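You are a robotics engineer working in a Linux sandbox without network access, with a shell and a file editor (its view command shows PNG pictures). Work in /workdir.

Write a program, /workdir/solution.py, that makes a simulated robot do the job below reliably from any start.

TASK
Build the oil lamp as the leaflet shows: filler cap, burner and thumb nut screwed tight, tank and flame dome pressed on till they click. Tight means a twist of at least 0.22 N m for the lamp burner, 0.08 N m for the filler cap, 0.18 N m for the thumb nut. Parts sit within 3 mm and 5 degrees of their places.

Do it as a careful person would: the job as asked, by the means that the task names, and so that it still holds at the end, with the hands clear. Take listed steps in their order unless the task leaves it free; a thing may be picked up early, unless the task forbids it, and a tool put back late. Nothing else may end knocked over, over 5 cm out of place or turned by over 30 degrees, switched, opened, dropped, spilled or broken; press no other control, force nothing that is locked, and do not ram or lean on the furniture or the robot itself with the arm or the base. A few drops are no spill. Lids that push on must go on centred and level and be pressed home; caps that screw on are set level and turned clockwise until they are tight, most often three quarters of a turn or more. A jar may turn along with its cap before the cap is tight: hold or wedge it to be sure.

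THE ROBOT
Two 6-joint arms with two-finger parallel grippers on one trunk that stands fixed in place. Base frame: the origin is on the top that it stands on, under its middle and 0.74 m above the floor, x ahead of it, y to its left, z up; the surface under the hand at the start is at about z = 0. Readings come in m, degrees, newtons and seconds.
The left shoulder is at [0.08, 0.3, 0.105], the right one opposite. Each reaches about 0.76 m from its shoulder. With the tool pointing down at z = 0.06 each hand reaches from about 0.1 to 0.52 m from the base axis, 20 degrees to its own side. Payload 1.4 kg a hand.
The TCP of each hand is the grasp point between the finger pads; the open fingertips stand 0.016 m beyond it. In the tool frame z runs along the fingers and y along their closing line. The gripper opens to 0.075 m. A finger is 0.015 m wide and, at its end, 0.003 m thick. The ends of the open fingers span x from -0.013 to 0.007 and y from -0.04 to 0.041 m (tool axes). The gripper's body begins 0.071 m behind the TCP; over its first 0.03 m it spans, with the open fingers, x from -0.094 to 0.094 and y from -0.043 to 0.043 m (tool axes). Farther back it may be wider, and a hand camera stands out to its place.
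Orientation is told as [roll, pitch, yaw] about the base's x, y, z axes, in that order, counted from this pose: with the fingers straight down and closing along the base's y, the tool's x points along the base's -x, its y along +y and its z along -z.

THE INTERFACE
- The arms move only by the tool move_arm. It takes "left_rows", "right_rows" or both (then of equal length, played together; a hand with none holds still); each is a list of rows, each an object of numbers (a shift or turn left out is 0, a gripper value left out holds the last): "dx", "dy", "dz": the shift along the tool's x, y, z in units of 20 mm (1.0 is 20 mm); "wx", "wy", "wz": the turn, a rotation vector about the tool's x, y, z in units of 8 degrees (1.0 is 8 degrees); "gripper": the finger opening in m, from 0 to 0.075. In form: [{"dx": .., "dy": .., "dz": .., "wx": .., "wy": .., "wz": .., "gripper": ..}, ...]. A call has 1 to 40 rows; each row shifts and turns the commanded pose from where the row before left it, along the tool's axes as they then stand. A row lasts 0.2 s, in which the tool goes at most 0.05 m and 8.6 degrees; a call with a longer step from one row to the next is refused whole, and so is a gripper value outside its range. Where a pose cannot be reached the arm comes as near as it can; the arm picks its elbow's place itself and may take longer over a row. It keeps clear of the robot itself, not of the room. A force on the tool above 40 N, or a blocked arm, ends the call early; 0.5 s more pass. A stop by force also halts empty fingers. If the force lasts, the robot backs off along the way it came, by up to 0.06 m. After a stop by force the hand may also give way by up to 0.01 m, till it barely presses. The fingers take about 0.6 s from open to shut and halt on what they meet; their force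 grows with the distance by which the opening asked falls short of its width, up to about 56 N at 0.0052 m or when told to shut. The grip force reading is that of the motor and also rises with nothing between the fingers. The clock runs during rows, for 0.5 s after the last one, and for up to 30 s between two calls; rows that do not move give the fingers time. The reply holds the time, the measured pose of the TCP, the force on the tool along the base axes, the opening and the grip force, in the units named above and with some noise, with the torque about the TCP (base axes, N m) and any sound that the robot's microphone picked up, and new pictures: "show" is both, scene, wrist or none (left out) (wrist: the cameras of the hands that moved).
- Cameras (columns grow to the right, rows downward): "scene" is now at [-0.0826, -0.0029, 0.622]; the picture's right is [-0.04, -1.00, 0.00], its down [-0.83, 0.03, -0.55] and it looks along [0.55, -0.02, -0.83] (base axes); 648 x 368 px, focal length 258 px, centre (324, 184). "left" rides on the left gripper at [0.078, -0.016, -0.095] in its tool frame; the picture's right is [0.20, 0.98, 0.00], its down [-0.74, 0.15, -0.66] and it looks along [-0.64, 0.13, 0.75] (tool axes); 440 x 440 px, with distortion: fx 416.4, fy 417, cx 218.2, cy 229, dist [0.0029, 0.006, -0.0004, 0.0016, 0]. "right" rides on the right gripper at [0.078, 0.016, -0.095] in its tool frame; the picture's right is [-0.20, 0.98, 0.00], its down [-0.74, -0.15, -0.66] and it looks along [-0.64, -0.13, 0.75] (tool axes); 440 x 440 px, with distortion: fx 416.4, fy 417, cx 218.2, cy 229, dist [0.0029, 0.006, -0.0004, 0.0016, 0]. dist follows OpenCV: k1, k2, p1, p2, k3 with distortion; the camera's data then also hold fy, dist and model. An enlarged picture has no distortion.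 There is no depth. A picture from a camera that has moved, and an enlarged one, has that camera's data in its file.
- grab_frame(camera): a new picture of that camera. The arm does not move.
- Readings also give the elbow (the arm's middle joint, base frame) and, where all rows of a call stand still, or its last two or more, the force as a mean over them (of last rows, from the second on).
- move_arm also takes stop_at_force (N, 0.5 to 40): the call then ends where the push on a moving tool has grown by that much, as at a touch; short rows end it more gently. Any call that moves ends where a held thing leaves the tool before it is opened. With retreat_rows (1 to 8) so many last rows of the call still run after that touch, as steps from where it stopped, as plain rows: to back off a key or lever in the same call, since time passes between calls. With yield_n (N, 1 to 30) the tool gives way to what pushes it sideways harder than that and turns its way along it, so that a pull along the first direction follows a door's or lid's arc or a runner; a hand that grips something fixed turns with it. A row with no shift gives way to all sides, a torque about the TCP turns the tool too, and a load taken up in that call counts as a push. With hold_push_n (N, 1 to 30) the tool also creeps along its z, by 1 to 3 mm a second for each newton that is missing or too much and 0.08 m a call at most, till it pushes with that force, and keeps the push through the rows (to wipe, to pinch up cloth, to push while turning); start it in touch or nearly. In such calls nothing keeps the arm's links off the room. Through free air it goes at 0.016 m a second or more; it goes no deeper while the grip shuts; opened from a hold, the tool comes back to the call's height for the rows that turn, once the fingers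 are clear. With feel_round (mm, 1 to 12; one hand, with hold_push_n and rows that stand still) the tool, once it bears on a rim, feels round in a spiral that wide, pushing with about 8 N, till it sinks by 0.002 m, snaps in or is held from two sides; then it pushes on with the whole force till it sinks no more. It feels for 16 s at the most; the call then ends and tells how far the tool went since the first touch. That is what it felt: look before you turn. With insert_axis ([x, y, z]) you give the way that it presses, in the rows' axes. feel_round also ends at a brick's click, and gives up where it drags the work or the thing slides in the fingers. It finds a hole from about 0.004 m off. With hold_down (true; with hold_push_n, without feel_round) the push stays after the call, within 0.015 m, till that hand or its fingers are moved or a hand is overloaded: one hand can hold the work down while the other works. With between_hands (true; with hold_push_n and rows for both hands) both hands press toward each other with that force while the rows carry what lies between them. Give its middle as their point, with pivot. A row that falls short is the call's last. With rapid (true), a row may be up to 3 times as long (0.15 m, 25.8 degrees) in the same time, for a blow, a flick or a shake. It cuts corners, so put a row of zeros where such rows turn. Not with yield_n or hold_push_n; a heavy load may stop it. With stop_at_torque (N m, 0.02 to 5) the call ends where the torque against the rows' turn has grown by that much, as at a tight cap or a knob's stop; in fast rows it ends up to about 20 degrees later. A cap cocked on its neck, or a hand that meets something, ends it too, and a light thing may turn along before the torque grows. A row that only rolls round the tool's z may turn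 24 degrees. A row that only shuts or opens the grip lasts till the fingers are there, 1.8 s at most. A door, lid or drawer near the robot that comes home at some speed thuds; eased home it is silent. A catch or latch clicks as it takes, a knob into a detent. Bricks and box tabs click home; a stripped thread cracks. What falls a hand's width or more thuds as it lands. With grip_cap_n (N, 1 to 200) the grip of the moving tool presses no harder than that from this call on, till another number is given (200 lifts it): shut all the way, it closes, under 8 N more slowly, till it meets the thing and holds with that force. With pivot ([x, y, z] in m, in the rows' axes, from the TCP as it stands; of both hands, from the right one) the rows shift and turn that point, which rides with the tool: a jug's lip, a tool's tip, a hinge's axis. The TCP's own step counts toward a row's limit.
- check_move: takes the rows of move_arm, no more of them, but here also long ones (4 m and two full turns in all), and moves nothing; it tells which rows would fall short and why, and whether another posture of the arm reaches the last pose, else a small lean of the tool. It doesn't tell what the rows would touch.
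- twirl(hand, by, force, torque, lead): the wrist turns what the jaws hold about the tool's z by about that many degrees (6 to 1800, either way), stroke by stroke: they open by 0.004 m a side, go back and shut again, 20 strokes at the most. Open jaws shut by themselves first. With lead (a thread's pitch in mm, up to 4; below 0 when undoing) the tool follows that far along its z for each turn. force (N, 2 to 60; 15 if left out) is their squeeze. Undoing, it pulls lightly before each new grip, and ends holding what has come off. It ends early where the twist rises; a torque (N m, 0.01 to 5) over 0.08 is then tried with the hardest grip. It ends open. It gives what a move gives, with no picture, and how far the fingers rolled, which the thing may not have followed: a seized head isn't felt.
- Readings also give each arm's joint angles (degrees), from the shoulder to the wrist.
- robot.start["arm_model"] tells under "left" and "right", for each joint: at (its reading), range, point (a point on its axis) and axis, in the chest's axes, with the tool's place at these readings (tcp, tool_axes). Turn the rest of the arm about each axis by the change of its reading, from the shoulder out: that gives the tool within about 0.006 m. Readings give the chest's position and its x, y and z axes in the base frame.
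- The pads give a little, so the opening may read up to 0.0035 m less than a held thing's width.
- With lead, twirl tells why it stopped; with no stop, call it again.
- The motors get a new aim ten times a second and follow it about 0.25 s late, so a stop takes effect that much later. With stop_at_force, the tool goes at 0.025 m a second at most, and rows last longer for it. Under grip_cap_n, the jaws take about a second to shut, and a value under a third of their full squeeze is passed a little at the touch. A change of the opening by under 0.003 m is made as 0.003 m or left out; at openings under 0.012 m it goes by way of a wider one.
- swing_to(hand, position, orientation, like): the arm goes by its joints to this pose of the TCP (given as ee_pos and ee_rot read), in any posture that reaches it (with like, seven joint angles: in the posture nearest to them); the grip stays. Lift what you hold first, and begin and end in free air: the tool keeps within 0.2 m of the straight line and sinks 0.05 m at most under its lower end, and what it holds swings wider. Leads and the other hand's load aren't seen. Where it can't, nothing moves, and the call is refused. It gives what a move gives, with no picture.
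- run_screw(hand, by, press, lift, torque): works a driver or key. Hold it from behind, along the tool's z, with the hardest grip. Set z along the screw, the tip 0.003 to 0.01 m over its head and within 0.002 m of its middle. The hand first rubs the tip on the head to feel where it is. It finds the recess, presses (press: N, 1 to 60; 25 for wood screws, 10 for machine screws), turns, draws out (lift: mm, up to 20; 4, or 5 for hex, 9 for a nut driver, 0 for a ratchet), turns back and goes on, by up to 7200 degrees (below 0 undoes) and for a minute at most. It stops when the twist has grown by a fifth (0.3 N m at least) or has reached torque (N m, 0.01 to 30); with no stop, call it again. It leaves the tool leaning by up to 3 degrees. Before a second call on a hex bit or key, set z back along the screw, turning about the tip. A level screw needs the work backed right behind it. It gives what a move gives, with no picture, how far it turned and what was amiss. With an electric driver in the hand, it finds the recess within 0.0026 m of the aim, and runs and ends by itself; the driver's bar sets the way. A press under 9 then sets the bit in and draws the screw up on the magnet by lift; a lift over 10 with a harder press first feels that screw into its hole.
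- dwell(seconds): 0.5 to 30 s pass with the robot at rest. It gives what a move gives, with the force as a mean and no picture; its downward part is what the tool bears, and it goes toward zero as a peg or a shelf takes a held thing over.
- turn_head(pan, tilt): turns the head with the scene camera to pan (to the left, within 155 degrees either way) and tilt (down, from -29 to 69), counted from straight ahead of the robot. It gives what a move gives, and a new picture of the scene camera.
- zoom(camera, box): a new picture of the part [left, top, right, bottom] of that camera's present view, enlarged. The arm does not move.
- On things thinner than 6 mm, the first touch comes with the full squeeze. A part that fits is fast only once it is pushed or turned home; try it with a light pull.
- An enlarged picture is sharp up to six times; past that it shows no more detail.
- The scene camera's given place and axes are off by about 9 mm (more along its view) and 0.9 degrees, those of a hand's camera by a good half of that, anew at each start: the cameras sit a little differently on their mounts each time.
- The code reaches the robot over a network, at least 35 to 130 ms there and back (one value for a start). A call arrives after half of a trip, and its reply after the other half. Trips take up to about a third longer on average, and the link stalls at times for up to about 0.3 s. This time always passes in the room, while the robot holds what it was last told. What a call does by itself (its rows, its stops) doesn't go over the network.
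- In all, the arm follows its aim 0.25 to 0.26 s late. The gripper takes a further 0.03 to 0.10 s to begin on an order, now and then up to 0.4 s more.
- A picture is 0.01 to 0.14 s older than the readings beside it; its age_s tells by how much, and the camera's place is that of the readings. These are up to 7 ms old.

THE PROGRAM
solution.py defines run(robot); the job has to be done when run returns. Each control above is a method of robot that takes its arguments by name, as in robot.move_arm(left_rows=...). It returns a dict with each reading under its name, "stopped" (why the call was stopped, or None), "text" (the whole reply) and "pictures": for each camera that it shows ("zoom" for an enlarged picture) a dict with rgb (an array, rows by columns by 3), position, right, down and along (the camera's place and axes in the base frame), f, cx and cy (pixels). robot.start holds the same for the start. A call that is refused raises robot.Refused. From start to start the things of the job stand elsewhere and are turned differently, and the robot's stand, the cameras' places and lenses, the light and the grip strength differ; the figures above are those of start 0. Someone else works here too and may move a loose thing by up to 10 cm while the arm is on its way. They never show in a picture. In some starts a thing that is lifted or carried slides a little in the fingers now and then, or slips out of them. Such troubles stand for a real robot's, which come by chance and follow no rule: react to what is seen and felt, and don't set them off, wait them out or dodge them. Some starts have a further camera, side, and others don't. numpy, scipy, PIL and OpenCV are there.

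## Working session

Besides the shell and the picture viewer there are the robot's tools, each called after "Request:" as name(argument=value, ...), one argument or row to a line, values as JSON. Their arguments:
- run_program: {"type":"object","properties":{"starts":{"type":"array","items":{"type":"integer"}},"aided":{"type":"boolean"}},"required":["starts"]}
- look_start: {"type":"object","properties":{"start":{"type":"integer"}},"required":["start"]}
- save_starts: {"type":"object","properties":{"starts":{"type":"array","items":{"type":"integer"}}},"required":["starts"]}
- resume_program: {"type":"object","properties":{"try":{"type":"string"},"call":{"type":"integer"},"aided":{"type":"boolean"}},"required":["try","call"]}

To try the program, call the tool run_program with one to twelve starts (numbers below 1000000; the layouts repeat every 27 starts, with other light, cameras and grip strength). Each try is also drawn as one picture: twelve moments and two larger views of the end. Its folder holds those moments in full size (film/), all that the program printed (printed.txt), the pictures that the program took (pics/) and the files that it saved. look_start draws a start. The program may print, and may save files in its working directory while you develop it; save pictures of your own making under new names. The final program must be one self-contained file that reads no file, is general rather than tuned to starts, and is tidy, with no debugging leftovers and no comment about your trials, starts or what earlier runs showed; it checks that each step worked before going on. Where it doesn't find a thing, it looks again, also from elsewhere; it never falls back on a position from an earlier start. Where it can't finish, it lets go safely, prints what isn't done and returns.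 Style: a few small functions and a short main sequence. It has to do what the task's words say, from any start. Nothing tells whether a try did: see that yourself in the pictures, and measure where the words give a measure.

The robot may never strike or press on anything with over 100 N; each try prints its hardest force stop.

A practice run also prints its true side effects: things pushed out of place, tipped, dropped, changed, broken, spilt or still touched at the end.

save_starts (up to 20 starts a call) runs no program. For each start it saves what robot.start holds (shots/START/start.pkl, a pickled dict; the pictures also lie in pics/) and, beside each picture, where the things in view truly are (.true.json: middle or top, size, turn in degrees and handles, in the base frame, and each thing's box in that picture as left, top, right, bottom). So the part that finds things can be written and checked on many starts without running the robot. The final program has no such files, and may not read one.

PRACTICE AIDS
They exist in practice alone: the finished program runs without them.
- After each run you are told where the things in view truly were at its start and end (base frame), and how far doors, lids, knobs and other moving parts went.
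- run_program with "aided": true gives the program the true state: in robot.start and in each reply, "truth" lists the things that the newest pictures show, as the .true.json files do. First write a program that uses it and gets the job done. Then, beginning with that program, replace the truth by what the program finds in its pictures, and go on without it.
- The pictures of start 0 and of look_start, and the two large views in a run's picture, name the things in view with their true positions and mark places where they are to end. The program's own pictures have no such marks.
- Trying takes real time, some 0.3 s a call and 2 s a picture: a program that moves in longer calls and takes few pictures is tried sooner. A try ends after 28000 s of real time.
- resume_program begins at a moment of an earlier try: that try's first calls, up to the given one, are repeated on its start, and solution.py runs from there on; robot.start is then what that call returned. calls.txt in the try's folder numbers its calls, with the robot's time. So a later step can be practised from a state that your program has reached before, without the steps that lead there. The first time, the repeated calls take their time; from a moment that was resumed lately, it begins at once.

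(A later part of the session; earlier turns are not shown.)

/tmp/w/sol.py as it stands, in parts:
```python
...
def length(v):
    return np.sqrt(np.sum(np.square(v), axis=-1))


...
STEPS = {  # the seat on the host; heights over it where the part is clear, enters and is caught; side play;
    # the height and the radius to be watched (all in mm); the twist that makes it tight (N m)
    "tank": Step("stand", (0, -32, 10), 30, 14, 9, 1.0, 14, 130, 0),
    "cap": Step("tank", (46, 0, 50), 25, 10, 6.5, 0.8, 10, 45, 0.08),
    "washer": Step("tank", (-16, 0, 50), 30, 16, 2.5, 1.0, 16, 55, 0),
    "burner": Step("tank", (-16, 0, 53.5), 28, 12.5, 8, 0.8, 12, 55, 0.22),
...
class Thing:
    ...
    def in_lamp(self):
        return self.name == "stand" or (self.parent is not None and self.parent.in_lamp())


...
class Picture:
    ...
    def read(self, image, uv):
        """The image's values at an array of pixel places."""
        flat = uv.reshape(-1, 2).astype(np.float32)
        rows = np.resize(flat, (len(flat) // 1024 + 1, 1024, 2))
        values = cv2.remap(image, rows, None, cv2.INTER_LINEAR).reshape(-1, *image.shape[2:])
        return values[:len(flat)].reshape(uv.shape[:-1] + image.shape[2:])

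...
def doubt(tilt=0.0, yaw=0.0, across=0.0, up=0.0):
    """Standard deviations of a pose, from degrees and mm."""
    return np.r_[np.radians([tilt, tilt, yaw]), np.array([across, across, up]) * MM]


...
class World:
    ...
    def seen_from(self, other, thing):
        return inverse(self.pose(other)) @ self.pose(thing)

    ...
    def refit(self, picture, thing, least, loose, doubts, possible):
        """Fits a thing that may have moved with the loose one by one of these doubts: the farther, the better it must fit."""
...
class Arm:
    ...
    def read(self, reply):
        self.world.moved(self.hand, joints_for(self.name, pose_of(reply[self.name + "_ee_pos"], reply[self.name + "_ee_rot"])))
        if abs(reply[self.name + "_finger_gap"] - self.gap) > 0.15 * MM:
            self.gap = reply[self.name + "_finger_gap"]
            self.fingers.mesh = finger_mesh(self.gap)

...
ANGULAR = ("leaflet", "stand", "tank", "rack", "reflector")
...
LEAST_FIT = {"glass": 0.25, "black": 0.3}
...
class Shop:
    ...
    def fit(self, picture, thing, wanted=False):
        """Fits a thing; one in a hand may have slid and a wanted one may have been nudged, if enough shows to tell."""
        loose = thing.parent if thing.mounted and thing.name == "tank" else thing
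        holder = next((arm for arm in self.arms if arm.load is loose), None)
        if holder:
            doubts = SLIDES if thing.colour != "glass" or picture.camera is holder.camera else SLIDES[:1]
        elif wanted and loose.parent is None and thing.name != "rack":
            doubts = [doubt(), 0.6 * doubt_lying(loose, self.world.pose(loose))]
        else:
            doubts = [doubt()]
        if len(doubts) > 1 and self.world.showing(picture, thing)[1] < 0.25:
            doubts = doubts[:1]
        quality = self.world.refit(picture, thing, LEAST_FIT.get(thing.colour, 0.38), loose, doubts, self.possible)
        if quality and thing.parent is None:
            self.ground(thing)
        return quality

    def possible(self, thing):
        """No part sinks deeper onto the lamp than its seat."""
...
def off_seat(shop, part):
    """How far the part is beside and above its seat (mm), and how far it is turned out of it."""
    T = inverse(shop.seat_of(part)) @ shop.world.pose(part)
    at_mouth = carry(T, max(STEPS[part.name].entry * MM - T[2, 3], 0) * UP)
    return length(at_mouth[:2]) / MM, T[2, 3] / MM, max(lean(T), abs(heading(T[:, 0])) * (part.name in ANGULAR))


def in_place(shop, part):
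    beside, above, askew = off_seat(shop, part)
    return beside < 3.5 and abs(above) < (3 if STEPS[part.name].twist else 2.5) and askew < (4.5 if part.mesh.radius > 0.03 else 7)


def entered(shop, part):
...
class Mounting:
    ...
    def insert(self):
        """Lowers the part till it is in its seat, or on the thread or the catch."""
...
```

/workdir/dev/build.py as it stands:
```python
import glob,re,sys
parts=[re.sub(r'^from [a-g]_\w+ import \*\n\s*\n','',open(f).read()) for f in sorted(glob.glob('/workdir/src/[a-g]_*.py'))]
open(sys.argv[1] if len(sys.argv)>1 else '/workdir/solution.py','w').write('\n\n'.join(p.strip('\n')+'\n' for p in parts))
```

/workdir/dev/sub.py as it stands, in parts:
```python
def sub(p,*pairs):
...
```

```bash
cd /workdir && python3 - <<'EOF'
import sys; sys.path.insert(0,'dev')
from sub import sub
sub('e_shop.py',
("""        quality = self.world.refit(picture, thing, LEAST_FIT.get(thing.colour, 0.38), loose, doubts, self.possible)
        if quality and thing.parent is None:
""","""        quality = self.world.refit(picture, thing, LEAST_FIT.get(thing.colour, 0.38), loose, doubts, self.possible)
        close = length(self.world.seen_from(picture.camera, thing)[:3, 3]) < 0.25
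        if not quality and close and len(doubts) > 1 and not (holder or thing.in_lamp()):  # the hand may misread its own tilt
            quality = self.world.refit(picture, thing, 0.55, loose, [doubt(2, 4 * (thing.name in ANGULAR), 5, 3)], self.possible)
        if quality and thing.parent is None:
"""))
sub('g_mount.py',
("""    beside, above, askew = off_seat(shop, part)
    return beside < 3.5 and abs(above) < (3 if STEPS[part.name].twist else 2.5) and askew < (4.5 if part.mesh.radius > 0.03 else 7)
""","""    beside, above, askew = off_seat(shop, part)
    level = askew < (4.5 if part.mesh.radius > 0.03 else 7)
    return level and beside < 3.5 and abs(above) < (3 if STEPS[part.name].twist else 2.5)
"""))
EOF
python3 dev/build.py /tmp/w/sol.py && python3 dev/lint.py; grep -n "def in_lamp" -A4 src/*.py; diff <(cd bak/src_036 && cat a_geometry.py b_things.py c_vision.py d_arm.py e_shop.py f_job.py g_mount.py) <(cd src && cat a_geometry.py b_things.py c_vision.py d_arm.py e_shop.py f_job.py g_mount.py)
```

```text
unused {'run'}
unused methods []
2476 lines; long 0
src/b_things.py:46:    def in_lamp(self):
src/b_things.py-47-        return self.name == "stand" or (self.parent is not None and self.parent.in_lamp())
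src/b_things.py-48-
src/b_things.py-49-
src/b_things.py-50-def block(xs, ys, zs, T=np.eye(4), rounded=False):
917a918
> FOLDED = -48  # the shoulder angle from which the arm is too cramped to work
942c943
<     def __init__(self, arm, gap=None, near=(), but=(), loaded=True):
---
>     def __init__(self, arm, gap=None, near=(), but=(), loaded=True, fingered=True):
947c948
<         self.balls = hand_balls(arm.name, arm.gap if gap is None else gap)
---
>         self.balls = hand_balls(arm.name, arm.gap if gap is None else gap)[0 if fingered else 2 * len(FINGER_BALLS):]
955c956,957
<         self.lenient[[owner is world.things["trunk"] for owner in owners], -len(LINK_BALLS):2 - len(LINK_BALLS)] = True
---
>         self.joined = np.zeros_like(self.lenient)
>         self.joined[[owner is world.things["trunk"] for owner in owners], -len(LINK_BALLS):2 - len(LINK_BALLS)] = True
965c967,968
<         return min(np.where(self.lenient & (gaps > -MM), 1, gaps).min(), others.min() - 0.018, 3 * own.min(), 3 * wrist)
---
>         gaps[self.joined | self.lenient & (gaps > -MM)] = 1
>         return min(gaps.min(), others.min() - 0.018, 3 * own.min(), 3 * wrist)
970c973
<         room = min(joint_room(self.arm.readings(q)) for q in joints)
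---
>         room = min(joint_room(self.arm.readings(q)) * (q[1] > FOLDED) for q in joints)
1125a1129,1134
>     def withdraw(self, T):
>         """Goes straight toward a pose, but stops before the wrist or a link comes close to something."""
>         room = Room(self, loaded=False, fingered=False)
>         least = min(room.clearance(self.joints()) - 2 * MM, 0.012)
>         self.follow(list(itertools.takewhile(lambda q: room.clearance(q) > least, self.within_reach(T))), stop_at_force=15)
> 
1304a1314,1316
>         close = length(self.world.seen_from(picture.camera, thing)[:3, 3]) < 0.25
>         if not quality and close and len(doubts) > 1 and not (holder or thing.in_lamp()):  # the hand may misread its own tilt
>             quality = self.world.refit(picture, thing, 0.55, loose, [doubt(2, 4 * (thing.name in ANGULAR), 5, 3)], self.possible)
1495c1507
<     def peer(self, arm, point, doubtful=()):
---
>     def peer(self, arm, point, doubtful=(), wary=False):
1498a1511,1512
>         if wary and not agreed:  # a camera that has yet to find its bearings would misplace things
>             return False
1565c1579
<                     needed -= self.peer(arm, point)
---
>                     needed -= self.peer(arm, point, wary=needed > 0)
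1583,1584c1597,1598
<         for arm in self.arms:
<             self.scan(arm, 3)
---
>         for needed, arm in itertools.product((3, 0), self.arms):
>             self.scan(arm, needed)
1626a1641
> BERTHS = {"chimney": 0.06, "rack": 0.01}
1805a1821,1823
>     if choice.grip.bite < 3:  # a thin edge is only caught with the fingertips on what it lies on
>         arm.follow(arm.line(shift(z=-0.004) @ arm.pose(), 0.001), stop_at_force=6)
>         arm.relax()
1830c1848,1849
<     room = np.minimum(obstacles.gaps(spots + 0.01 * UP)[1:].min(0), cdist(spots, avoid).min(1, initial=1))
---
>     beside = cdist(spots, avoid).min(1, initial=1) - 1.5 * BERTHS.get(part.name, 0)
>     room = np.minimum(obstacles.gaps(spots + 0.01 * UP)[1:].min(0), beside)
1963d1981
< BERTHS = {"chimney": 0.06, "rack": 0.01}
2068c2086,2087
<     return beside < 3.5 and abs(above) < 2.5 and askew < (4.5 if part.mesh.radius > 0.03 else 7)
---
>     level = askew < (4.5 if part.mesh.radius > 0.03 else 7)
>     return level and beside < 3.5 and abs(above) < (3 if STEPS[part.name].twist else 2.5)
2300c2319
<             if stops >= 2 and self.level < 2:
---
>             if stops >= 2 and self.level < min(1.5 + stops / 4, 3):
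2361c2380
<         arm.follow(arm.within_reach(away), stop_at_force=15)
---
>         arm.withdraw(away)
2429c2448
<     for _ in range(20):
---
>     for _ in range(30):
```

```bash
cd /workdir && cat src/d_arm.py; sed -n 1,102p src/e_shop.py
```

```text
from c_vision import *


# ---------------------------------------------------------------- keeping clear

LEVERS = np.radians([0.5, 0.5, 0.45, 0.28, 0.22, 0.16])
PARKED = np.array([0.0, -25, 70, 45, 90, 0])
FOLDED = -48  # the shoulder angle from which the arm is too cramped to work
TABLE = block((-2000, 2000), (-2000, 2000), (-100, 0))
RANDOM = np.random.default_rng(0)


class Obstacles:
    """The table's block and those of some things, as they stand in the world or else in their own frames."""

    def __init__(self, world, things):
        blocks = [(thing, world.pose(thing) @ T if world else T, *rest) for thing in things for T, *rest in thing.blocks]
        self.owners, poses, halves, rounded = zip((None, *TABLE), *blocks)
        self.views = np.array([inverse(T) for T in poses])
        self.halves, self.rounded = np.array(halves)[:, None], np.array(rounded)

    def gaps(self, points):
        """The distance of each block from each point."""
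        at = points @ self.views[:, :3, :3].swapaxes(1, 2) + self.views[:, None, :3, 3]
        at[self.rounded, :, 0], at[self.rounded, :, 1] = length(at[self.rounded, :, :2]), 0
        beyond = np.abs(at) - self.halves
        return length(np.maximum(beyond, 0)) + np.minimum(beyond.max(2), 0)


class Room:
    """What an arm must keep clear of; its fingers and load may come close to the near things."""

    def __init__(self, arm, gap=None, near=(), but=(), loaded=True, fingered=True):
        world, other = arm.world, arm.other
        self.arm = arm
        self.obstacles = Obstacles(world, [thing for thing in world.placed() if thing is not arm.load and thing not in but])
        self.others = arm_balls(other.name, PARKED if other in but else other.joints(), hand_balls(other.name, other.gap))
        self.balls = hand_balls(arm.name, arm.gap if gap is None else gap)[0 if fingered else 2 * len(FINGER_BALLS):]
        if arm.load and loaded:
            points = carry(world.seen_from(arm.hand, arm.load), arm.load.mesh.samples(50))
            self.balls = np.vstack([np.c_[points, np.zeros(50)], self.balls])
        tips = np.pad(self.balls[:, 3] < 0.006, (0, 2 + len(LINK_BALLS)))
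        fingers = np.arange(len(tips)) < len(self.balls) - len(BODY_BALLS) - len(STALK_BALLS)
        owners = self.obstacles.owners
        self.lenient = np.array([(owner in near) & (tips if owner and owner.in_lamp() else fingers) for owner in owners])
        self.joined = np.zeros_like(self.lenient)
        self.joined[[owner is world.things["trunk"] for owner in owners], -len(LINK_BALLS):2 - len(LINK_BALLS)] = True

    def clearance(self, q):
        balls = arm_balls(self.arm.name, q, self.balls)
        at, radii = balls[:, :3], balls[:, 3]
        gaps = self.obstacles.gaps(at) - radii
        others = cdist(at, self.others[:, :3]) - radii[:, None] - self.others[:, 3]
        upper = slice(-len(LINK_BALLS), 3 - len(LINK_BALLS))
        own = cdist(at[:len(self.balls)], at[upper]) - radii[:len(self.balls), None] - radii[upper]
        wrist = length(at[-1, :2] - base_of(self.arm.name)[:2]) - 0.07
        gaps[self.joined | self.lenient & (gaps > -MM)] = 1
        return min(gaps.min(), others.min() - 0.018, 3 * own.min(), 3 * wrist)

    def ease(self, *poses, scale=1):
        """How easily the tool takes these poses (0 to 15); -inf if it cannot take one."""
        joints = [joints_for(self.arm.name, T) for T in poses]
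        room = min(joint_room(self.arm.readings(q)) * (q[1] > FOLDED) for q in joints)
        clearance = min(self.clearance(q) for q in joints) / scale if room > 4 else 0
        return min(clearance / 0.002, 10.0) + min(room / 4, 5.0) if clearance > 0.004 else -np.inf


class Router:
    """Finds a way between two postures that keeps a margin, or less where the ends force it."""

    def __init__(self, room, start, goal, margin):
        self.room, self.ends, self.margin = room, np.array([start, goal]), margin
        self.tight = np.array([room.clearance(q) for q in self.ends]) - 2 * MM

    def reach(self, a, b):
        """The farthest posture on the straight way from a to b."""
        way, done, share = np.abs(b - a) @ LEVERS, 0.0, 0.0
        while done < 1:
            q = a + share * (b - a)
            needed = min(self.margin, np.min(self.tight + 0.15 * length((self.ends - q) * LEVERS)))
            spare = self.room.clearance(q) - needed
            if spare < 0:
                return a + done * (b - a)
            done, share = share, min(1.0, share + (spare + 0.008) / max(way, 1e-6))
        return b

    def sample(self):
        """A posture near the straight way, drawn more or less toward the parked one."""
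        q = self.ends[0] + RANDOM.random() * (self.ends[1] - self.ends[0])
        q = q + RANDOM.random() ** 2 * (PARKED - q) * (0, 1, 1, 1, 1, 0) + RANDOM.normal(0, (10, 8, 10, 15, 10, 20))
        return np.clip(q, LOWEST + 6, HIGHEST - 6)

    def way(self, attempts=400):
        start, goal = self.ends
        trees = [[[start]], [[goal]]]
        for attempt in range(attempts):
            self.margin *= 0.6 if attempt % 100 == 99 else 1
            target = self.sample() if attempt else goal
            for tree in trees if attempt % 2 == 0 else trees[::-1]:
                branch = min(tree, key=lambda branch: length((branch[-1] - target) * LEVERS))
                target = self.reach(branch[-1], target)
                tree.append(branch + [target])
            if trees[0][-1][-1] is trees[1][-1][-1]:
                return self.shortened(trees[0][-1] + trees[1][-1][-2::-1])
        return None

    def shortened(self, path):
        for rounds in range(3):
            if rounds:
                path = [q for a, b in zip(path, path[1:]) for q in (a, (2 * a + b) / 3, (a + 2 * b) / 3)] + path[-1:]
            kept, i = path[:1], 0
            while i < len(path) - 1:
                i = next(j for j in range(len(path) - 1, i, -1) if j == i + 1 or self.reach(path[i], path[j]) is path[j])
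                kept.append(path[i])
            path = kept
        return path


# ---------------------------------------------------------------- an arm

DEAD_BAND = np.array([0.08, 0.15, 0.0, 0.45, 0.5, 0.45])
ROW_UNITS = np.repeat([np.radians(8), 0.02], 3)
OPEN = 0.075
STIFFNESS = 3000.0


class Arm:
    """Moves one arm to true poses, allowing for the errors and the friction of its joints."""

    def __init__(self, shop, name):
        self.shop, self.world, self.name = shop, shop.world, name
        start = shop.robot.start
        self.aim = pose_of(start[name + "_ee_pos"], start[name + "_ee_rot"])
        self.hand = self.world.add_hand(name, joints_for(name, self.aim))
        self.camera, self.fingers = self.world.add(Thing(name + " camera")), self.world.add(Thing(name + " fingers"))
        self.camera.lens = lens_of(name, start["pictures"][name])
        self.world.put(self.camera, inverse(self.aim) @ camera_pose(start["pictures"][name]), doubt(0.5, 0.5, 4, 4), self.hand)
        self.world.put(self.fingers, np.eye(4), doubt(), self.hand)
        self.way, self.gap, self.mishaps = np.zeros(6), -1.0, 0
        self.load = self.choice = self.other = None
        self.read(start)

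    def read(self, reply):
        self.world.moved(self.hand, joints_for(self.name, pose_of(reply[self.name + "_ee_pos"], reply[self.name + "_ee_rot"])))
        if abs(reply[self.name + "_finger_gap"] - self.gap) > 0.15 * MM:
            self.gap = reply[self.name + "_finger_gap"]
            self.fingers.mesh = finger_mesh(self.gap)

    def pose(self):
        return self.world.pose(self.hand)

    def joints(self):
        return self.hand.q + self.world.joint_errors(self.hand, self.hand.q)

    def readings(self, q):
        return q - self.world.joint_errors(self.hand, q) if np.isfinite(q[0]) else q

    def resting_aim(self):
        """The commanded pose at which the arm would stand as it does, pressing on nothing."""
        return tool_pose(self.name, self.hand.q + DEAD_BAND * self.way)

    def rows(self, aims):
        """The robot's argument for going from the present aim through these."""
        steps = [between(np.eye(4), inverse(a) @ b) / ROW_UNITS for a, b in zip([self.aim, *aims], aims)]
        return {self.name + "_rows": [dict(zip(("wx", "wy", "wz", "dx", "dy", "dz"), step.tolist())) for step in steps]}

    def admits(self, path):
        """Whether the robot, which keeps clear of its own body, lets the arm go through these true postures."""
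        poses = [tool_pose(self.name, self.readings(q)) for q in path[::-(len(path) // 40 + 1)][::-1]]
        return "fall short" not in self.shop.robot.check_move(**self.rows(poses))["text"]

    def play(self, aims, **options):
        """Commands these poses, a row each; the reply's "stopped" also tells of a short row or a leaning link."""
        for first in range(0, len(aims), 40):
            rows, self.aim = self.rows(aims[first:first + 40]), aims[:first + 40][-1]
            reply = self.shop.call("move_arm", **rows, **options)
            amiss = re.findall(r"out of reach|leant on something", reply["text"])
            if reply["stopped"] or amiss:
                self.aim = self.resting_aim()
                return dict(reply, stopped=reply["stopped"] or amiss[0])
        return reply

    def follow(self, path, rest=2, **options):
        """Goes through true postures, with each joint led by its dead band."""
        aims, last = [self.aim], self.hand.q
        for q in map(self.readings, path):
            if joint_room(q) < -1.5:
                raise Trouble("a pose is out of reach")
            turning = (np.abs(q - last) > 0.12) | ((q - last) * self.way > 0)
            self.way, last = np.where(turning, np.sign(q - last), self.way), np.where(turning, q, last)
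            aims += straight(aims[-1], tool_pose(self.name, q + DEAD_BAND * self.way), 0.045, 8.0)
        return self.play(aims[1:] + aims[-1:] * rest, **options)

    def move(self, path, trust=1.0, **options):
        """Follows a path through free air, and takes the place reached as the new reckoning."""
        reply = self.follow(path, **options)
        self.aim = nudged(self.aim, trust * between(self.aim, self.resting_aim()))
        if reply["stopped"]:
            raise Trouble(f"the {self.name} arm was stopped: {reply['stopped']}")

    def relax(self):
        """Stops pressing."""
        self.play(straight(self.aim, self.resting_aim()))

    def feel_down(self, reach, force):
        """Presses down and feels round for a hole, then stops pressing."""
        axis = -self.pose()[2, :3]
        reply = self.play([self.aim] * 2, hold_push_n=force, feel_round=reach, insert_axis=axis.tolist())
        self.aim = shift(z=-reply[self.name + "_wrist_force"][2] / STIFFNESS) @ self.resting_aim()
        self.relax()

    def line(self, T, step=0.01):
        return [joints_for(self.name, pose) for pose in straight(self.pose(), T, step)]

    def within_reach(self, T):
        """As much of the straight way to a pose as the joints allow."""
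        return list(itertools.takewhile(lambda q: joint_room(self.readings(q)) > 0, self.line(T)))

    def withdraw(self, T):
        """Goes straight toward a pose, but stops before the wrist or a link comes close to something."""
        room = Room(self, loaded=False, fingered=False)
        least = min(room.clearance(self.joints()) - 2 * MM, 0.012)
        self.follow(list(itertools.takewhile(lambda q: room.clearance(q) > least, self.within_reach(T))), stop_at_force=15)

    def glide(self, T, **options):
        self.move(self.line(T), **options)

    def route(self, q, margin, attempts=400):
        """Postures on a way round whatever is between, wider where the robot asks for that; None if there is none."""
        paths = []
        for more in (0, 0.015, 0.035):
            way = Router(Room(self), self.joints(), q, margin + more).way(attempts)
            if not way:
                break
            paths.append([posture for a, b in zip(way, way[1:]) for posture in eased(a, b, 0.025 if self.load else 0.04)])
            if self.admits(paths[-1]):
                return paths[-1]
        return paths[0] if paths else None

    def travel(self, q):
        if joint_room(self.readings(q)) < 0:
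            raise Trouble("a pose is out of reach")
        path = self.route(q, 0.02)
        if not path:
            raise Trouble(f"no free way for the {self.name} arm")
        self.go_along(path)

    def go_along(self, path):
        """Follows a long path, with a fresh reckoning shortly before its end."""
        if len(path) > 14:
            self.move(path[:-6])
        self.move(path[-6 * (len(path) > 14):])

    def settle(self, T, within, point=(0, 0, 0), upward=1.0, tries=5):
        """Corrects till a point that rides with the tool is in place; the wrist moves only if it must."""
        for attempt in range(tries):
            q, wanted = self.joints(), joints_for(self.name, T)
            wrist = np.abs(wanted - q)[3:] > 0.8 + 0.5 * attempt
            if not wrist.any() and length((carry(T, point) - carry(self.pose(), point)) * (1, 1, upward)) < within:
                return
            q[3:] = np.where(wrist, wanted[3:], q[3:])
            for _ in range(2):
                pose, joints, axes = chain(self.name, q)
                at = carry(pose, point)
                q[:3] += np.degrees(np.linalg.solve(np.cross(axes[:3], at - joints[:3]).T, carry(T, point) - at))
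            self.move([q], trust=0.6, stop_at_force=20)

    def grip(self, gap, force=200):
        self.shop.call("move_arm", **{self.name + "_rows": [{"gripper": float(min(gap, OPEN))}]}, grip_cap_n=force)

    def rise(self):
        """Leaves the start pose straight upward, leaning out as far as the wrist needs."""
        T = self.pose()
        outward = turn(2, SIDE[self.name] * self.joints()[0])
        axis = outward[:3, 1]
        heights = np.linspace(T[2, 3], 0.3, 9)[1:]
        self.move([joints_for(self.name, nudged(T, np.r_[-axis * max(z - 0.14, 0) * 4.9, 0, 0, z - T[2, 3]])) for z in heights])


def eased(a, b, step):
    """Postures from a (left out) to b that begin and end slowly."""
    rows = int(length((b - a) * LEVERS) / step) + 2
    return [a + (b - a) * (1 - np.cos(np.pi * (i + 1) / rows)) / 2 for i in range(rows)]


def lens_of(name, data):
    """A camera's name, focal length, centre and picture size."""
    return name, data["f"], np.array([data["cx"], data["cy"]]), np.array(np.shape(data["rgb"])[1::-1])
from d_arm import *


# ---------------------------------------------------------------- looking

UPRIGHT, LYING, INVERTED = (0, 0), (90, 0), (180, 0)
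RESTS = {  # tilt and roll of the ways in which a part may lie, the usual one first
    **dict.fromkeys(("cap", "collar", "dome", "nut"), (UPRIGHT, LYING, INVERTED)),
    **dict.fromkeys(("leaflet", "stand", "rack", "tank", "washer"), (UPRIGHT,)),
    "burner": (UPRIGHT, LYING, (118, 0)), "wick": (LYING,), "chimney": (UPRIGHT, (80, 0), (99, 0)),
    "reflector": ((52, 0), (90, 46.6), (90, -46.6), LYING, (-90, 0)),
}
ANGULAR = ("leaflet", "stand", "tank", "rack", "reflector")
HOLDERS = {"wick": corners([0], [0], [8]), "washer": corners(range(40, 101, 4), range(-20, 21, 4), (9, 18)),
           "reflector": corners([-80], [25], [69])}
SLIDES = [doubt(0.3, 0.3, 0.2, 0.2), np.r_[np.radians([2, 10, 2]), 0.005, 0.0005, 0.005]]
LOOKOUTS = np.array([(0.32, 0.05, 0), (0.36, 0.28, 0), (0.2, 0.15, 0), (0.45, 0.1, 0), (0.45, 0.52, 0), (0.2, 0.5, 0),
                     (0.3, -0.1, 0), (0.58, 0.3, 0)])
LEAST_FIT = {"glass": 0.25, "black": 0.3}
LEAST_MERIT = {"glass": 0.2, "mirror": 0.42}


def grid(step, xs=(-0.04, 0.9), ys=(-0.8, 0.8)):
    return corners(np.arange(*xs, step), np.arange(*ys, step), [0])


def resting(thing, rest, yaw):
    """The thing's pose when it lies on the origin in that way."""
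    T = turn(2, yaw) @ turn(0, -rest[0]) @ turn(2, rest[1])
    x, y, _ = carry(T, thing.mesh.centre) * (rest != UPRIGHT)
    return shift(-x, -y, -carry(T, thing.mesh.points)[:, 2].min()) @ T


def poses_of(thing, rest):
    yaws = range(0, 360, 10) if thing.name in ANGULAR else range(0, 360, 15) if rest[0] % 180 else [0]
    return [resting(thing, rest, yaw) for yaw in yaws]


def doubt_lying(thing, T):
    """How far off a guess of a thing that lies on something may be."""
    if thing.name == "wick" and lean(T) < 20:
        return doubt(2, 0, 8, 0.7)
    if thing.name in ("reflector", "washer") or lean(T) % 180 > 1 or T[2, 3] > 0.005:
        return doubt_leaning(thing, T)
    return doubt(0.1, 6 * (thing.name in ANGULAR), 8, 0.2)


def doubt_leaning(thing, T):
    """The same for a thing that may lean on an edge."""
    return doubt(7, 7, 8, 7 if thing.name == "washer" else 4)


class Shop:
    """The robot with its arms and cameras, and all that it has seen."""

    def __init__(self, robot):
        self.robot, self.world = robot, World()
        self.things = {thing.name: self.world.add(thing) for thing in make_things()}
        for thing in (make_trunk(), make_plates()):
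            self.world.put(self.world.add(thing), np.eye(4), doubt())
        self.head, self.top = self.world.add(Thing("scene")), self.world.add(Thing("table top"))
        self.arms = [Arm(self, name) for name in SIDE]
        self.arms[0].other, self.arms[1].other = self.arms[::-1]
        self.wanted, self.troubles, self.clicked, self.allowance = None, 0, False, 0.0
        self.grasps, self.last_seen, self.time = [], {}, 0.0

    def call(self, control, **arguments):
        reply = getattr(self.robot, control)(**arguments)
        for arm in self.arms:
            arm.read(reply)
        self.time = reply["time"]
        self.clicked |= bool(re.search(r"heard:.*(snap|click)", reply["text"]))
        return reply

    def zoom(self, camera, low, high):
        box = [int(round(v)) for v in (*low, *high)]
        return self.robot.zoom(camera=camera.lens[0], box=box)["pictures"]["zoom"]

    def close_up(self, camera, point, radius):
        """An enlarged picture of what lies within the radius round a point."""
        _, f, centre, size = camera.lens
        at = carry(inverse(self.world.pose(camera)), point)
        half = size / size.min() * np.clip(f * radius / max(at[2], 0.02), size.min() / 10, size.min() / 2 - 1)
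        middle = np.clip(at[:2] / max(at[2], 0.02) * f + centre, half, size - half)
        self.world.age(camera)
        return Picture(camera, self.zoom(camera, middle - half, middle + half))

    def overview(self, pan, tilt):
        """The head's whole view, pieced together from enlarged pictures."""
        data = self.call("turn_head", pan=pan, tilt=tilt)["pictures"]["scene"]
        self.head.lens = _, f, centre, size = lens_of("scene", data)
        self.world.put(self.head, camera_pose(data), doubt(0.9, 0.9, 8, 8))
        f, centre, whole = 2.8 * f, 2.8 * centre, np.zeros((*(2.8 * size[::-1]).astype(int), 3), np.float32)
        for corner in itertools.product((0, 0.32, 0.64), repeat=2):
            (x0, y0), (x1, y1) = np.int32(size * corner), np.int32(size * np.add(corner, 0.36))
            tile = self.zoom(self.head, (x0, y0), (x1, y1))
            gain = np.mean(data["rgb"][y0:y1, x0:x1], axis=(0, 1)) / np.mean(tile["rgb"], axis=(0, 1))
            k = f / tile["f"]
            M = np.array([[k, 0, centre[0] - k * tile["cx"]], [0, k, centre[1] - k * tile["cy"]]])
            cv2.warpAffine(np.float32(tile["rgb"] * gain), M, whole.shape[1::-1], whole, borderMode=cv2.BORDER_TRANSPARENT)
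        return Picture(self.head, {"rgb": whole, "f": f, "cx": centre[0], "cy": centre[1]})
```

```bash
cd /workdir && python3 dev/build.py && cmp solution.py /tmp/w/sol.py && cp solution.py bak/solution_041.py && rm -rf bak/src_041 && cp -r src bak/src_041 && python3 -c "import ast;ast.parse(open('solution.py').read())" && head -30 solution.py && grep -n "open(\|pickle\|imwrite\|truth" solution.py
```

```text
"""Builds the oil lamp as the leaflet shows.

Every thing on the table has a mesh whose edges are fitted to the pictures.  One Kalman filter
holds the places of the things together with the errors of the arms and the cameras, so each
picture improves both.  Lengths are in m (shapes in mm) and angles in degrees.
"""
import collections
import itertools
import re

import cv2
import numpy as np
from scipy.spatial import ConvexHull
from scipy.spatial.distance import cdist
from scipy.spatial.transform import Rotation

cv2.setNumThreads(1)
MM = 1e-3
UP = np.array([0.0, 0.0, 1.0])


class Trouble(Exception):
    """A step did not work out."""


# ---------------------------------------------------------------- poses

def turn(axis, degrees):
    """Pose that turns about the x, y or z axis (0, 1, 2)."""
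    c, s = np.cos(np.radians(degrees)), np.sin(np.radians(degrees))
```

Request:
run_program(
  starts=[127,128,129,130,131,132,133,134,135,136,137,138],
)

```text
start 127: the program ran to its end; ended at 1751 s after 1044 calls; force stops 0; side effects: none; picture: runs/041_start127/film.png
truly, at the start (base frame, m): lamp stand middle [0.225, -0.005, 0.106], turned 164.0 degrees; cork washer middle [0.404, 0.239, 0.016], turned -93.0 degrees; lamp wick middle [0.405, 0.295, 0.06], turned -90.0 degrees; chimney collar middle [0.247, -0.343, 0.01], turned 66.0 degrees; glass chimney middle [0.428, -0.36, 0.08], turned -93.0 degrees; tin reflector middle [0.38, 0.384, 0.028], turned 176.0 degrees; oil tank middle [0.52, 0.169, 0.033], turned -76.0 degrees; lamp burner middle [0.375, -0.026, 0.022], turned 110.0 degrees; flame dome middle [0.466, -0.026, 0.02], turned 107.0 degrees; filler cap middle [0.152, -0.164, 0.008], turned -130.0 degrees; thumb nut middle [0.452, -0.146, 0.007], turned 134.0 degrees; leaflet middle [0.61, -0.153, 0.133], turned -88.0 degrees
truly, at the end (base frame, m): lamp stand middle [0.211, 0.013, 0.106], turned -130.0 degrees; cork washer middle [0.198, 0.046, 0.062], turned 59.0 degrees; lamp wick middle [0.198, 0.044, 0.066], turned -108.0 degrees; chimney collar middle [0.197, 0.045, 0.092], turned 86.0 degrees; glass chimney middle [0.197, 0.047, 0.166], turned -68.0 degrees; tin reflector middle [0.257, -0.005, 0.147], turned -130.0 degrees; oil tank middle [0.187, 0.033, 0.043], turned -130.0 degrees; lamp burner middle [0.198, 0.045, 0.086], turned 123.0 degrees; flame dome middle [0.198, 0.045, 0.108], turned 159.0 degrees; filler cap middle [0.157, -0.002, 0.068], turned -37.0 degrees; thumb nut middle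 [0.268, -0.014, 0.207], turned 109.0 degrees
the lamp is built

start 128: the program ran to its end; ended at 1543 s after 952 calls; force stops 0; side effects: none; picture: runs/041_start128/film.png
truly, at the start (base frame, m): lamp stand middle [0.35, -0.086, 0.106], turned -64.0 degrees; cork washer middle [0.405, 0.175, 0.02], turned -90.0 degrees; lamp wick middle [0.405, 0.245, 0.06], turned -90.0 degrees; chimney collar middle [0.356, -0.257, 0.01], turned 13.0 degrees; glass chimney middle [0.165, -0.223, 0.08], turned 78.0 degrees; tin reflector middle [0.408, 0.347, 0.023], turned 176.0 degrees; oil tank middle [0.247, 0.214, 0.033], turned -172.0 degrees; lamp burner middle [0.521, 0.017, 0.022], turned 137.0 degrees; flame dome middle [0.449, -0.305, 0.02], turned 39.0 degrees; filler cap middle [0.3, -0.443, 0.008], turned -11.0 degrees; thumb nut middle [0.36, -0.437, 0.007], turned 168.0 degrees; leaflet middle [0.611, -0.265, 0.133], turned -95.0 degrees
truly, at the end (base frame, m): lamp stand middle [0.279, -0.022, 0.106], turned -111.0 degrees; cork washer middle [0.255, 0.004, 0.062], turned -114.0 degrees; lamp wick middle [0.256, 0.004, 0.066], turned 175.0 degrees; chimney collar middle [0.256, 0.004, 0.092], turned 148.0 degrees; glass chimney middle [0.256, 0.003, 0.166], turned 126.0 degrees; tin reflector middle [0.327, -0.024, 0.147], turned -112.0 degrees; oil tank middle [0.25, -0.01, 0.043], turned -112.0 degrees; lamp burner middle [0.256, 0.005, 0.086], turned 103.0 degrees; flame dome middle [0.256, 0.005, 0.108], turned 68.0 degrees; filler cap middle [0.233, -0.053, 0.068], turned 83.0 degrees; thumb nut middle [0.341, -0.029, 0.207], turned -98.0 degrees
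the burner is not where it was
the lamp is built

start 129: the program ran to its end; ended at 1869 s after 1142 calls; force stops 0; side effects: none; picture: runs/041_start129/film.png
truly, at the start (base frame, m): lamp stand middle [0.258, 0.085, 0.106], turned -91.0 degrees; cork washer middle [0.405, 0.225, 0.02], turned -90.0 degrees; lamp wick middle [0.405, 0.295, 0.06], turned -90.0 degrees; chimney collar middle [0.222, -0.075, 0.01], turned -89.0 degrees; glass chimney middle [0.357, -0.341, 0.08], turned 173.0 degrees; tin reflector middle [0.414, 0.067, 0.016], turned 124.0 degrees; oil tank middle [0.289, 0.351, 0.033], turned -74.0 degrees; lamp burner middle [0.503, -0.098, 0.022], turned -76.0 degrees; flame dome middle [0.393, -0.053, 0.02], turned -30.0 degrees; filler cap middle [0.142, -0.248, 0.008], turned 144.0 degrees; thumb nut middle [0.508, -0.325, 0.007], turned -13.0 degrees; leaflet middle [0.656, -0.101, 0.133], turned -86.0 degrees
truly, at the end (base frame, m): lamp stand middle [0.252, 0.021, 0.106], turned -114.0 degrees; cork washer middle [0.229, 0.049, 0.062], turned -115.0 degrees; lamp wick middle [0.23, 0.047, 0.066], turned -130.0 degrees; chimney collar middle [0.23, 0.048, 0.092], turned 74.0 degrees; glass chimney middle [0.231, 0.05, 0.166], turned -161.0 degrees; tin reflector middle [0.3, 0.016, 0.147], turned -114.0 degrees; oil tank middle [0.223, 0.033, 0.043], turned -114.0 degrees; lamp burner middle [0.23, 0.048, 0.086], turned -91.0 degrees; flame dome middle [0.23, 0.048, 0.108], turned 36.0 degrees; filler cap middle [0.204, -0.009, 0.068], turned -12.0 degrees; thumb nut middle [0.314, 0.011, 0.207], turned 51.0 degrees
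the stand is not where it was
the right arm was stopped: stopped in row 10 (right hand): the held thing left the tool; the commanded pose is now the measured one
the right arm was stopped: stopped in row 6 (right hand): the held thing left the tool; the commanded pose is now the measured one
the left arm was stopped: stopped in row 7 (left hand): the held thing left the tool; the commanded pose is now the measured one
the lamp is built

start 130: the program ran to its end; ended at 1841 s after 1203 calls; force stops 0; side effects: none; picture: runs/041_start130/film.png
truly, at the start (base frame, m): lamp stand middle [0.361, 0.034, 0.106], turned -90.0 degrees; cork washer middle [0.404, 0.247, 0.01], turned -85.0 degrees; lamp wick middle [0.405, 0.295, 0.06], turned -90.0 degrees; chimney collar middle [0.468, -0.241, 0.01], turned -84.0 degrees; glass chimney middle [0.289, -0.201, 0.08], turned 120.0 degrees; tin reflector middle [0.379, 0.444, 0.016], turned 109.0 degrees; oil tank middle [0.165, 0.087, 0.033], turned -174.0 degrees; lamp burner middle [0.385, -0.12, 0.022], turned 63.0 degrees; flame dome middle [0.252, -0.095, 0.02], turned -158.0 degrees; filler cap middle [0.135, -0.273, 0.008], turned 13.0 degrees; thumb nut middle [0.395, -0.411, 0.007], turned 54.0 degrees; leaflet middle [0.654, -0.19, 0.133], turned -86.0 degrees
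truly, at the end (base frame, m): lamp stand middle [0.286, 0.026, 0.106], turned -108.0 degrees; cork washer middle [0.261, 0.05, 0.062], turned -97.0 degrees; lamp wick middle [0.262, 0.049, 0.066], turned -170.0 degrees; chimney collar middle [0.263, 0.05, 0.092], turned -68.0 degrees; glass chimney middle [0.261, 0.049, 0.166], turned 145.0 degrees; tin reflector middle [0.335, 0.026, 0.147], turned -109.0 degrees; oil tank middle [0.257, 0.035, 0.043], turned -109.0 degrees; lamp burner middle [0.262, 0.051, 0.086], turned 47.0 degrees; flame dome middle [0.262, 0.051, 0.108], turned 179.0 degrees; filler cap middle [0.242, -0.008, 0.068], turned -149.0 degrees; thumb nut middle [0.349, 0.022, 0.207], turned 29.0 degrees
the lamp is built

start 131: the simulator could not run this start; take another

start 132: the simulator could not run this start; take another

start 133: the program ran to its end; ended at 2140 s after 1232 calls; force stops 0; side effects: none; picture: runs/041_start133/film.png
truly, at the start (base frame, m): lamp stand middle [0.353, -0.29, 0.106], turned -58.0 degrees; cork washer middle [0.403, -0.062, 0.016], turned -87.0 degrees; lamp wick middle [0.405, -0.005, 0.06], turned -90.0 degrees; chimney collar middle [0.085, -0.457, 0.01], turned 21.0 degrees; glass chimney middle [0.38, -0.681, 0.08], turned -1.0 degrees; tin reflector middle [0.455, 0.128, 0.016], turned -163.0 degrees; oil tank middle [0.133, -0.034, 0.033], turned 176.0 degrees; lamp burner middle [0.321, -0.545, 0.022], turned -134.0 degrees; flame dome middle [0.295, -0.633, 0.02], turned 155.0 degrees; filler cap middle [0.514, -0.61, 0.008], turned 64.0 degrees; thumb nut middle [0.271, -0.107, 0.007], turned -118.0 degrees
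truly, at the end (base frame, m): lamp stand middle [0.225, 0.008, 0.106], turned -116.0 degrees; cork washer middle [0.205, 0.036, 0.062], turned -112.0 degrees; chimney collar middle [0.204, 0.035, 0.092], turned -162.0 degrees; glass chimney middle [0.204, 0.034, 0.166], turned 70.0 degrees; tin reflector middle [0.274, 0.001, 0.147], turned -117.0 degrees; oil tank middle [0.197, 0.021, 0.043], turned -116.0 degrees; lamp burner middle [0.204, 0.036, 0.086], turned -81.0 degrees; flame dome middle [0.204, 0.036, 0.108], turned -113.0 degrees; filler cap middle [0.177, -0.02, 0.068], turned -165.0 degrees; thumb nut middle [0.287, -0.005, 0.207], turned -35.0 degrees
the right arm was stopped: stopped in row 4 (right hand): the force on the tool changed by as much as was asked; the commanded pose now lies on the row's line, as far along as the tool got
the right hand has no proper grip
no free way for the left arm
the nut is not where it was
the lamp is built

start 134: the program ran to its end; ended at 1870 s after 1165 calls; force stops 0; side effects: none; picture: runs/041_start134/film.png
truly, at the start (base frame, m): lamp stand middle [0.315, -0.025, 0.106], turned -11.0 degrees; cork washer middle [0.355, 0.175, 0.02], turned -90.0 degrees; lamp wick middle [0.355, 0.245, 0.06], turned -90.0 degrees; chimney collar middle [0.281, -0.338, 0.01], turned 172.0 degrees; glass chimney middle [0.426, -0.425, 0.08], turned 3.0 degrees; tin reflector middle [0.463, 0.371, 0.016], turned -93.0 degrees; oil tank middle [0.134, 0.092, 0.033], turned -158.0 degrees; lamp burner middle [0.241, -0.204, 0.022], turned -63.0 degrees; flame dome middle [0.35, -0.396, 0.02], turned 96.0 degrees; thumb nut middle [0.497, 0.081, 0.007], turned -149.0 degrees; leaflet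 middle [0.591, -0.168, 0.133], turned -91.0 degrees
truly, at the end (base frame, m): lamp stand middle [0.268, -0.033, 0.106], turned -112.0 degrees; cork washer middle [0.246, -0.006, 0.062], turned -118.0 degrees; lamp wick middle [0.246, -0.008, 0.066], turned -147.0 degrees; chimney collar middle [0.246, -0.006, 0.092], turned 165.0 degrees; glass chimney middle [0.248, -0.005, 0.166], turned 44.0 degrees; tin reflector middle [0.317, -0.036, 0.147], turned -112.0 degrees; oil tank middle [0.24, -0.022, 0.043], turned -112.0 degrees; lamp burner middle [0.246, -0.007, 0.086], turned 38.0 degrees; flame dome middle [0.246, -0.007, 0.108], turned 112.0 degrees; filler cap middle [0.222, -0.064, 0.068], turned -5.0 degrees; thumb nut middle [0.331, -0.041, 0.207], turned -165.0 degrees
the dome is not where it was
the lamp is built

start 135: the program ran to its end; ended at 1708 s after 1035 calls; force stops 0; side effects: none; picture: runs/041_start135/film.png
truly, at the start (base frame, m): lamp stand middle [0.389, -0.005, 0.106], turned -11.0 degrees; cork washer middle [0.405, 0.225, 0.02], turned -90.0 degrees; lamp wick middle [0.405, 0.295, 0.06], turned -90.0 degrees; chimney collar middle [0.193, 0.055, 0.01], turned -116.0 degrees; glass chimney middle [0.216, -0.06, 0.08], turned 164.0 degrees; tin reflector middle [0.374, 0.407, 0.023], turned 147.0 degrees; oil tank middle [0.27, 0.184, 0.033], turned 6.0 degrees; lamp burner middle [0.249, -0.242, 0.022], turned -96.0 degrees; flame dome middle [0.455, -0.312, 0.02], turned -34.0 degrees; filler cap middle [0.434, -0.158, 0.008], turned 110.0 degrees; thumb nut middle [0.094, -0.18, 0.007], turned -178.0 degrees; leaflet middle [0.609, -0.151, 0.133], turned -90.0 degrees
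truly, at the end (base frame, m): lamp stand middle [0.302, -0.053, 0.106], turned -112.0 degrees; cork washer middle [0.279, -0.028, 0.062], turned -135.0 degrees; lamp wick middle [0.28, -0.027, 0.066], turned 168.0 degrees; chimney collar middle [0.279, -0.027, 0.092], turned -169.0 degrees; glass chimney middle [0.28, -0.028, 0.166], turned -144.0 degrees; tin reflector middle [0.351, -0.056, 0.147], turned -112.0 degrees; oil tank middle [0.273, -0.041, 0.043], turned -113.0 degrees; lamp burner middle [0.279, -0.026, 0.086], turned -4.0 degrees; flame dome middle [0.279, -0.026, 0.108], turned 39.0 degrees; filler cap middle [0.255, -0.083, 0.068], turned 138.0 degrees; thumb nut middle [0.364, -0.061, 0.207], turned 22.0 degrees
the right arm was stopped: out of reach
no room to turn the nut
the lamp is built

start 136: the program ran to its end; ended at 1641 s after 969 calls; force stops 0; side effects: none; picture: runs/041_start136/film.png
truly, at the start (base frame, m): lamp stand middle [0.329, 0.144, 0.106], turned -13.0 degrees; cork washer middle [0.405, 0.325, 0.02], turned -90.0 degrees; lamp wick middle [0.405, 0.395, 0.06], turned -90.0 degrees; chimney collar middle [0.145, -0.099, 0.01], turned 32.0 degrees; glass chimney middle [0.427, -0.177, 0.08], turned -145.0 degrees; oil tank middle [0.22, 0.34, 0.033], turned 53.0 degrees; lamp burner middle [0.402, -0.04, 0.022], turned 106.0 degrees; flame dome middle [0.374, -0.284, 0.02], turned 78.0 degrees; filler cap middle [0.317, -0.052, 0.008], turned 79.0 degrees; thumb nut middle [0.234, -0.178, 0.007], turned 35.0 degrees; leaflet middle [0.609, -0.153, 0.133], turned -91.0 degrees
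truly, at the end (base frame, m): lamp stand middle [0.261, 0.009, 0.106], turned -112.0 degrees; cork washer middle [0.24, 0.036, 0.062], turned 68.0 degrees; lamp wick middle [0.239, 0.036, 0.066], turned -120.0 degrees; chimney collar middle [0.237, 0.036, 0.092], turned -56.0 degrees; glass chimney middle [0.238, 0.037, 0.166], turned -99.0 degrees; tin reflector middle [0.31, 0.006, 0.147], turned -112.0 degrees; oil tank middle [0.233, 0.021, 0.043], turned -112.0 degrees; lamp burner middle [0.239, 0.036, 0.086], turned 123.0 degrees; flame dome middle [0.239, 0.036, 0.108], turned 81.0 degrees; filler cap middle [0.215, -0.022, 0.068], turned 171.0 degrees; thumb nut middle [0.324, 0.001, 0.207], turned -28.0 degrees
the lamp is built

start 137: the program ran to its end; ended at 2036 s after 1272 calls; force stops 0; side effects: none; picture: runs/041_start137/film.png
truly, at the start (base frame, m): lamp stand middle [0.365, -0.037, 0.106], turned -52.0 degrees; cork washer middle [0.269, 0.092, 0.02], turned -45.0 degrees; lamp wick middle [0.219, 0.141, 0.06], turned -45.0 degrees; chimney collar middle [0.354, -0.394, 0.01], turned 175.0 degrees; glass chimney middle [0.581, -0.312, 0.08], turned 38.0 degrees; tin reflector middle [0.036, 0.168, 0.022], turned 68.0 degrees; oil tank middle [0.145, -0.07, 0.033], turned -112.0 degrees; lamp burner middle [0.509, -0.165, 0.022], turned 37.0 degrees; flame dome middle [0.254, -0.14, 0.02], turned -83.0 degrees; filler cap middle [0.248, -0.223, 0.008], turned -128.0 degrees; thumb nut middle [0.545, -0.239, 0.007], turned -78.0 degrees; leaflet middle [0.642, 0.047, 0.133], turned -43.0 degrees
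truly, at the end (base frame, m): lamp stand middle [0.292, -0.11, 0.106], turned -116.0 degrees; cork washer middle [0.271, -0.082, 0.062], turned -41.0 degrees; chimney collar middle [0.27, -0.082, 0.092], turned -37.0 degrees; glass chimney middle [0.27, -0.081, 0.166], turned 92.0 degrees; tin reflector middle [0.341, -0.116, 0.147], turned -116.0 degrees; oil tank middle [0.265, -0.097, 0.043], turned -116.0 degrees; lamp burner middle [0.272, -0.082, 0.086], turned 83.0 degrees; flame dome middle [0.272, -0.082, 0.108], turned 20.0 degrees; filler cap middle [0.245, -0.138, 0.068], turned -69.0 degrees; thumb nut middle [0.354, -0.123, 0.207], turned -28.0 degrees
the wick is not where it was
the lamp is not where it was
the lamp is built

start 138: the program ran to its end; ended at 1913 s after 1144 calls; force stops 0; side effects: none; picture: runs/041_start138/film.png
truly, at the start (base frame, m): lamp stand middle [0.357, 0.254, 0.106], turned 114.0 degrees; cork washer middle [0.404, 0.442, 0.016], turned -88.0 degrees; chimney collar middle [0.267, -0.03, 0.01], turned -67.0 degrees; glass chimney middle [0.442, -0.1, 0.08], turned 166.0 degrees; oil tank middle [0.146, 0.455, 0.033], turned 170.0 degrees; lamp burner middle [0.336, 0.101, 0.022], turned 170.0 degrees; flame dome middle [0.304, -0.109, 0.02], turned 120.0 degrees; filler cap middle [0.383, 0.001, 0.008], turned -126.0 degrees; thumb nut middle [0.231, -0.185, 0.007], turned -46.0 degrees; leaflet middle [0.612, 0.079, 0.133], turned -89.0 degrees
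truly, at the end (base frame, m): lamp stand middle [0.194, 0.032, 0.106], turned -121.0 degrees; cork washer middle [0.177, 0.063, 0.062], turned 172.0 degrees; chimney collar middle [0.176, 0.061, 0.092], turned 45.0 degrees; glass chimney middle [0.175, 0.062, 0.166], turned -165.0 degrees; tin reflector middle [0.242, 0.021, 0.147], turned -122.0 degrees; oil tank middle [0.168, 0.048, 0.043], turned -121.0 degrees; lamp burner middle [0.176, 0.061, 0.086], turned -161.0 degrees; flame dome middle [0.176, 0.061, 0.108], turned -146.0 degrees; filler cap middle [0.144, 0.008, 0.068], turned -67.0 degrees; thumb nut middle [0.255, 0.014, 0.207], turned 18.0 degrees
the stand did not slide all the way
the stand did not slide all the way
the stand did not slide all the way
the stand did not slide all the way
the stand did not slide all the way
the lamp is built
```

```bash
cd /workdir; for s in 127 128 129 130 133 134 135 136 137 138; do echo "== $s"; ls runs/041_start$s | tr '\n' ' '; echo; cat runs/041_start$s/printed.txt | cut -c1-200 | head -12; done; sed -n 1,12p runs/041_start129/calls.txt | cut -c1-250
```

```text
== 127
calls.txt film film.png pics printed.txt solution.py 
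the lamp is built
== 128
calls.txt film film.png pics printed.txt solution.py 
the burner is not where it was
the lamp is built
== 129
calls.txt film film.png pics printed.txt solution.py 
the stand is not where it was
the right arm was stopped: stopped in row 10 (right hand): the held thing left the tool; the commanded pose is now the measured one
the right arm was stopped: stopped in row 6 (right hand): the held thing left the tool; the commanded pose is now the measured one
the left arm was stopped: stopped in row 7 (left hand): the held thing left the tool; the commanded pose is now the measured one
the lamp is built
== 130
calls.txt film film.png pics printed.txt solution.py 
the lamp is built
== 133
calls.txt film film.png pics printed.txt solution.py 
the right arm was stopped: stopped in row 4 (right hand): the force on the tool changed by as much as was asked; the commanded pose now lies on the row's line, as far along as the tool got
the right hand has no proper grip
no free way for the left arm
the nut is not where it was
the lamp is built
== 134
calls.txt film film.png pics printed.txt solution.py 
the dome is not where it was
the lamp is built
== 135
calls.txt film film.png pics printed.txt solution.py 
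the right arm was stopped: out of reach
no room to turn the nut
the lamp is built
== 136
calls.txt film film.png pics printed.txt solution.py 
the lamp is built
== 137
calls.txt film film.png pics printed.txt solution.py 
the wick is not where it was
the lamp is not where it was
the lamp is built
== 138
calls.txt film film.png pics printed.txt solution.py 
the stand did not slide all the way
the stand did not slide all the way
the stand did not slide all the way
the stand did not slide all the way
the stand did not slide all the way
the lamp is built
1 1.2 s move_arm
2 1.3 s zoom
3 2.6 s move_arm
4 2.7 s zoom
5 5.3 s move_arm
6 6.5 s move_arm
7 6.6 s zoom
8 7.9 s move_arm
9 8.0 s zoom
10 10.7 s move_arm
11 10.7 s check_move
12 13.7 s move_arm
```

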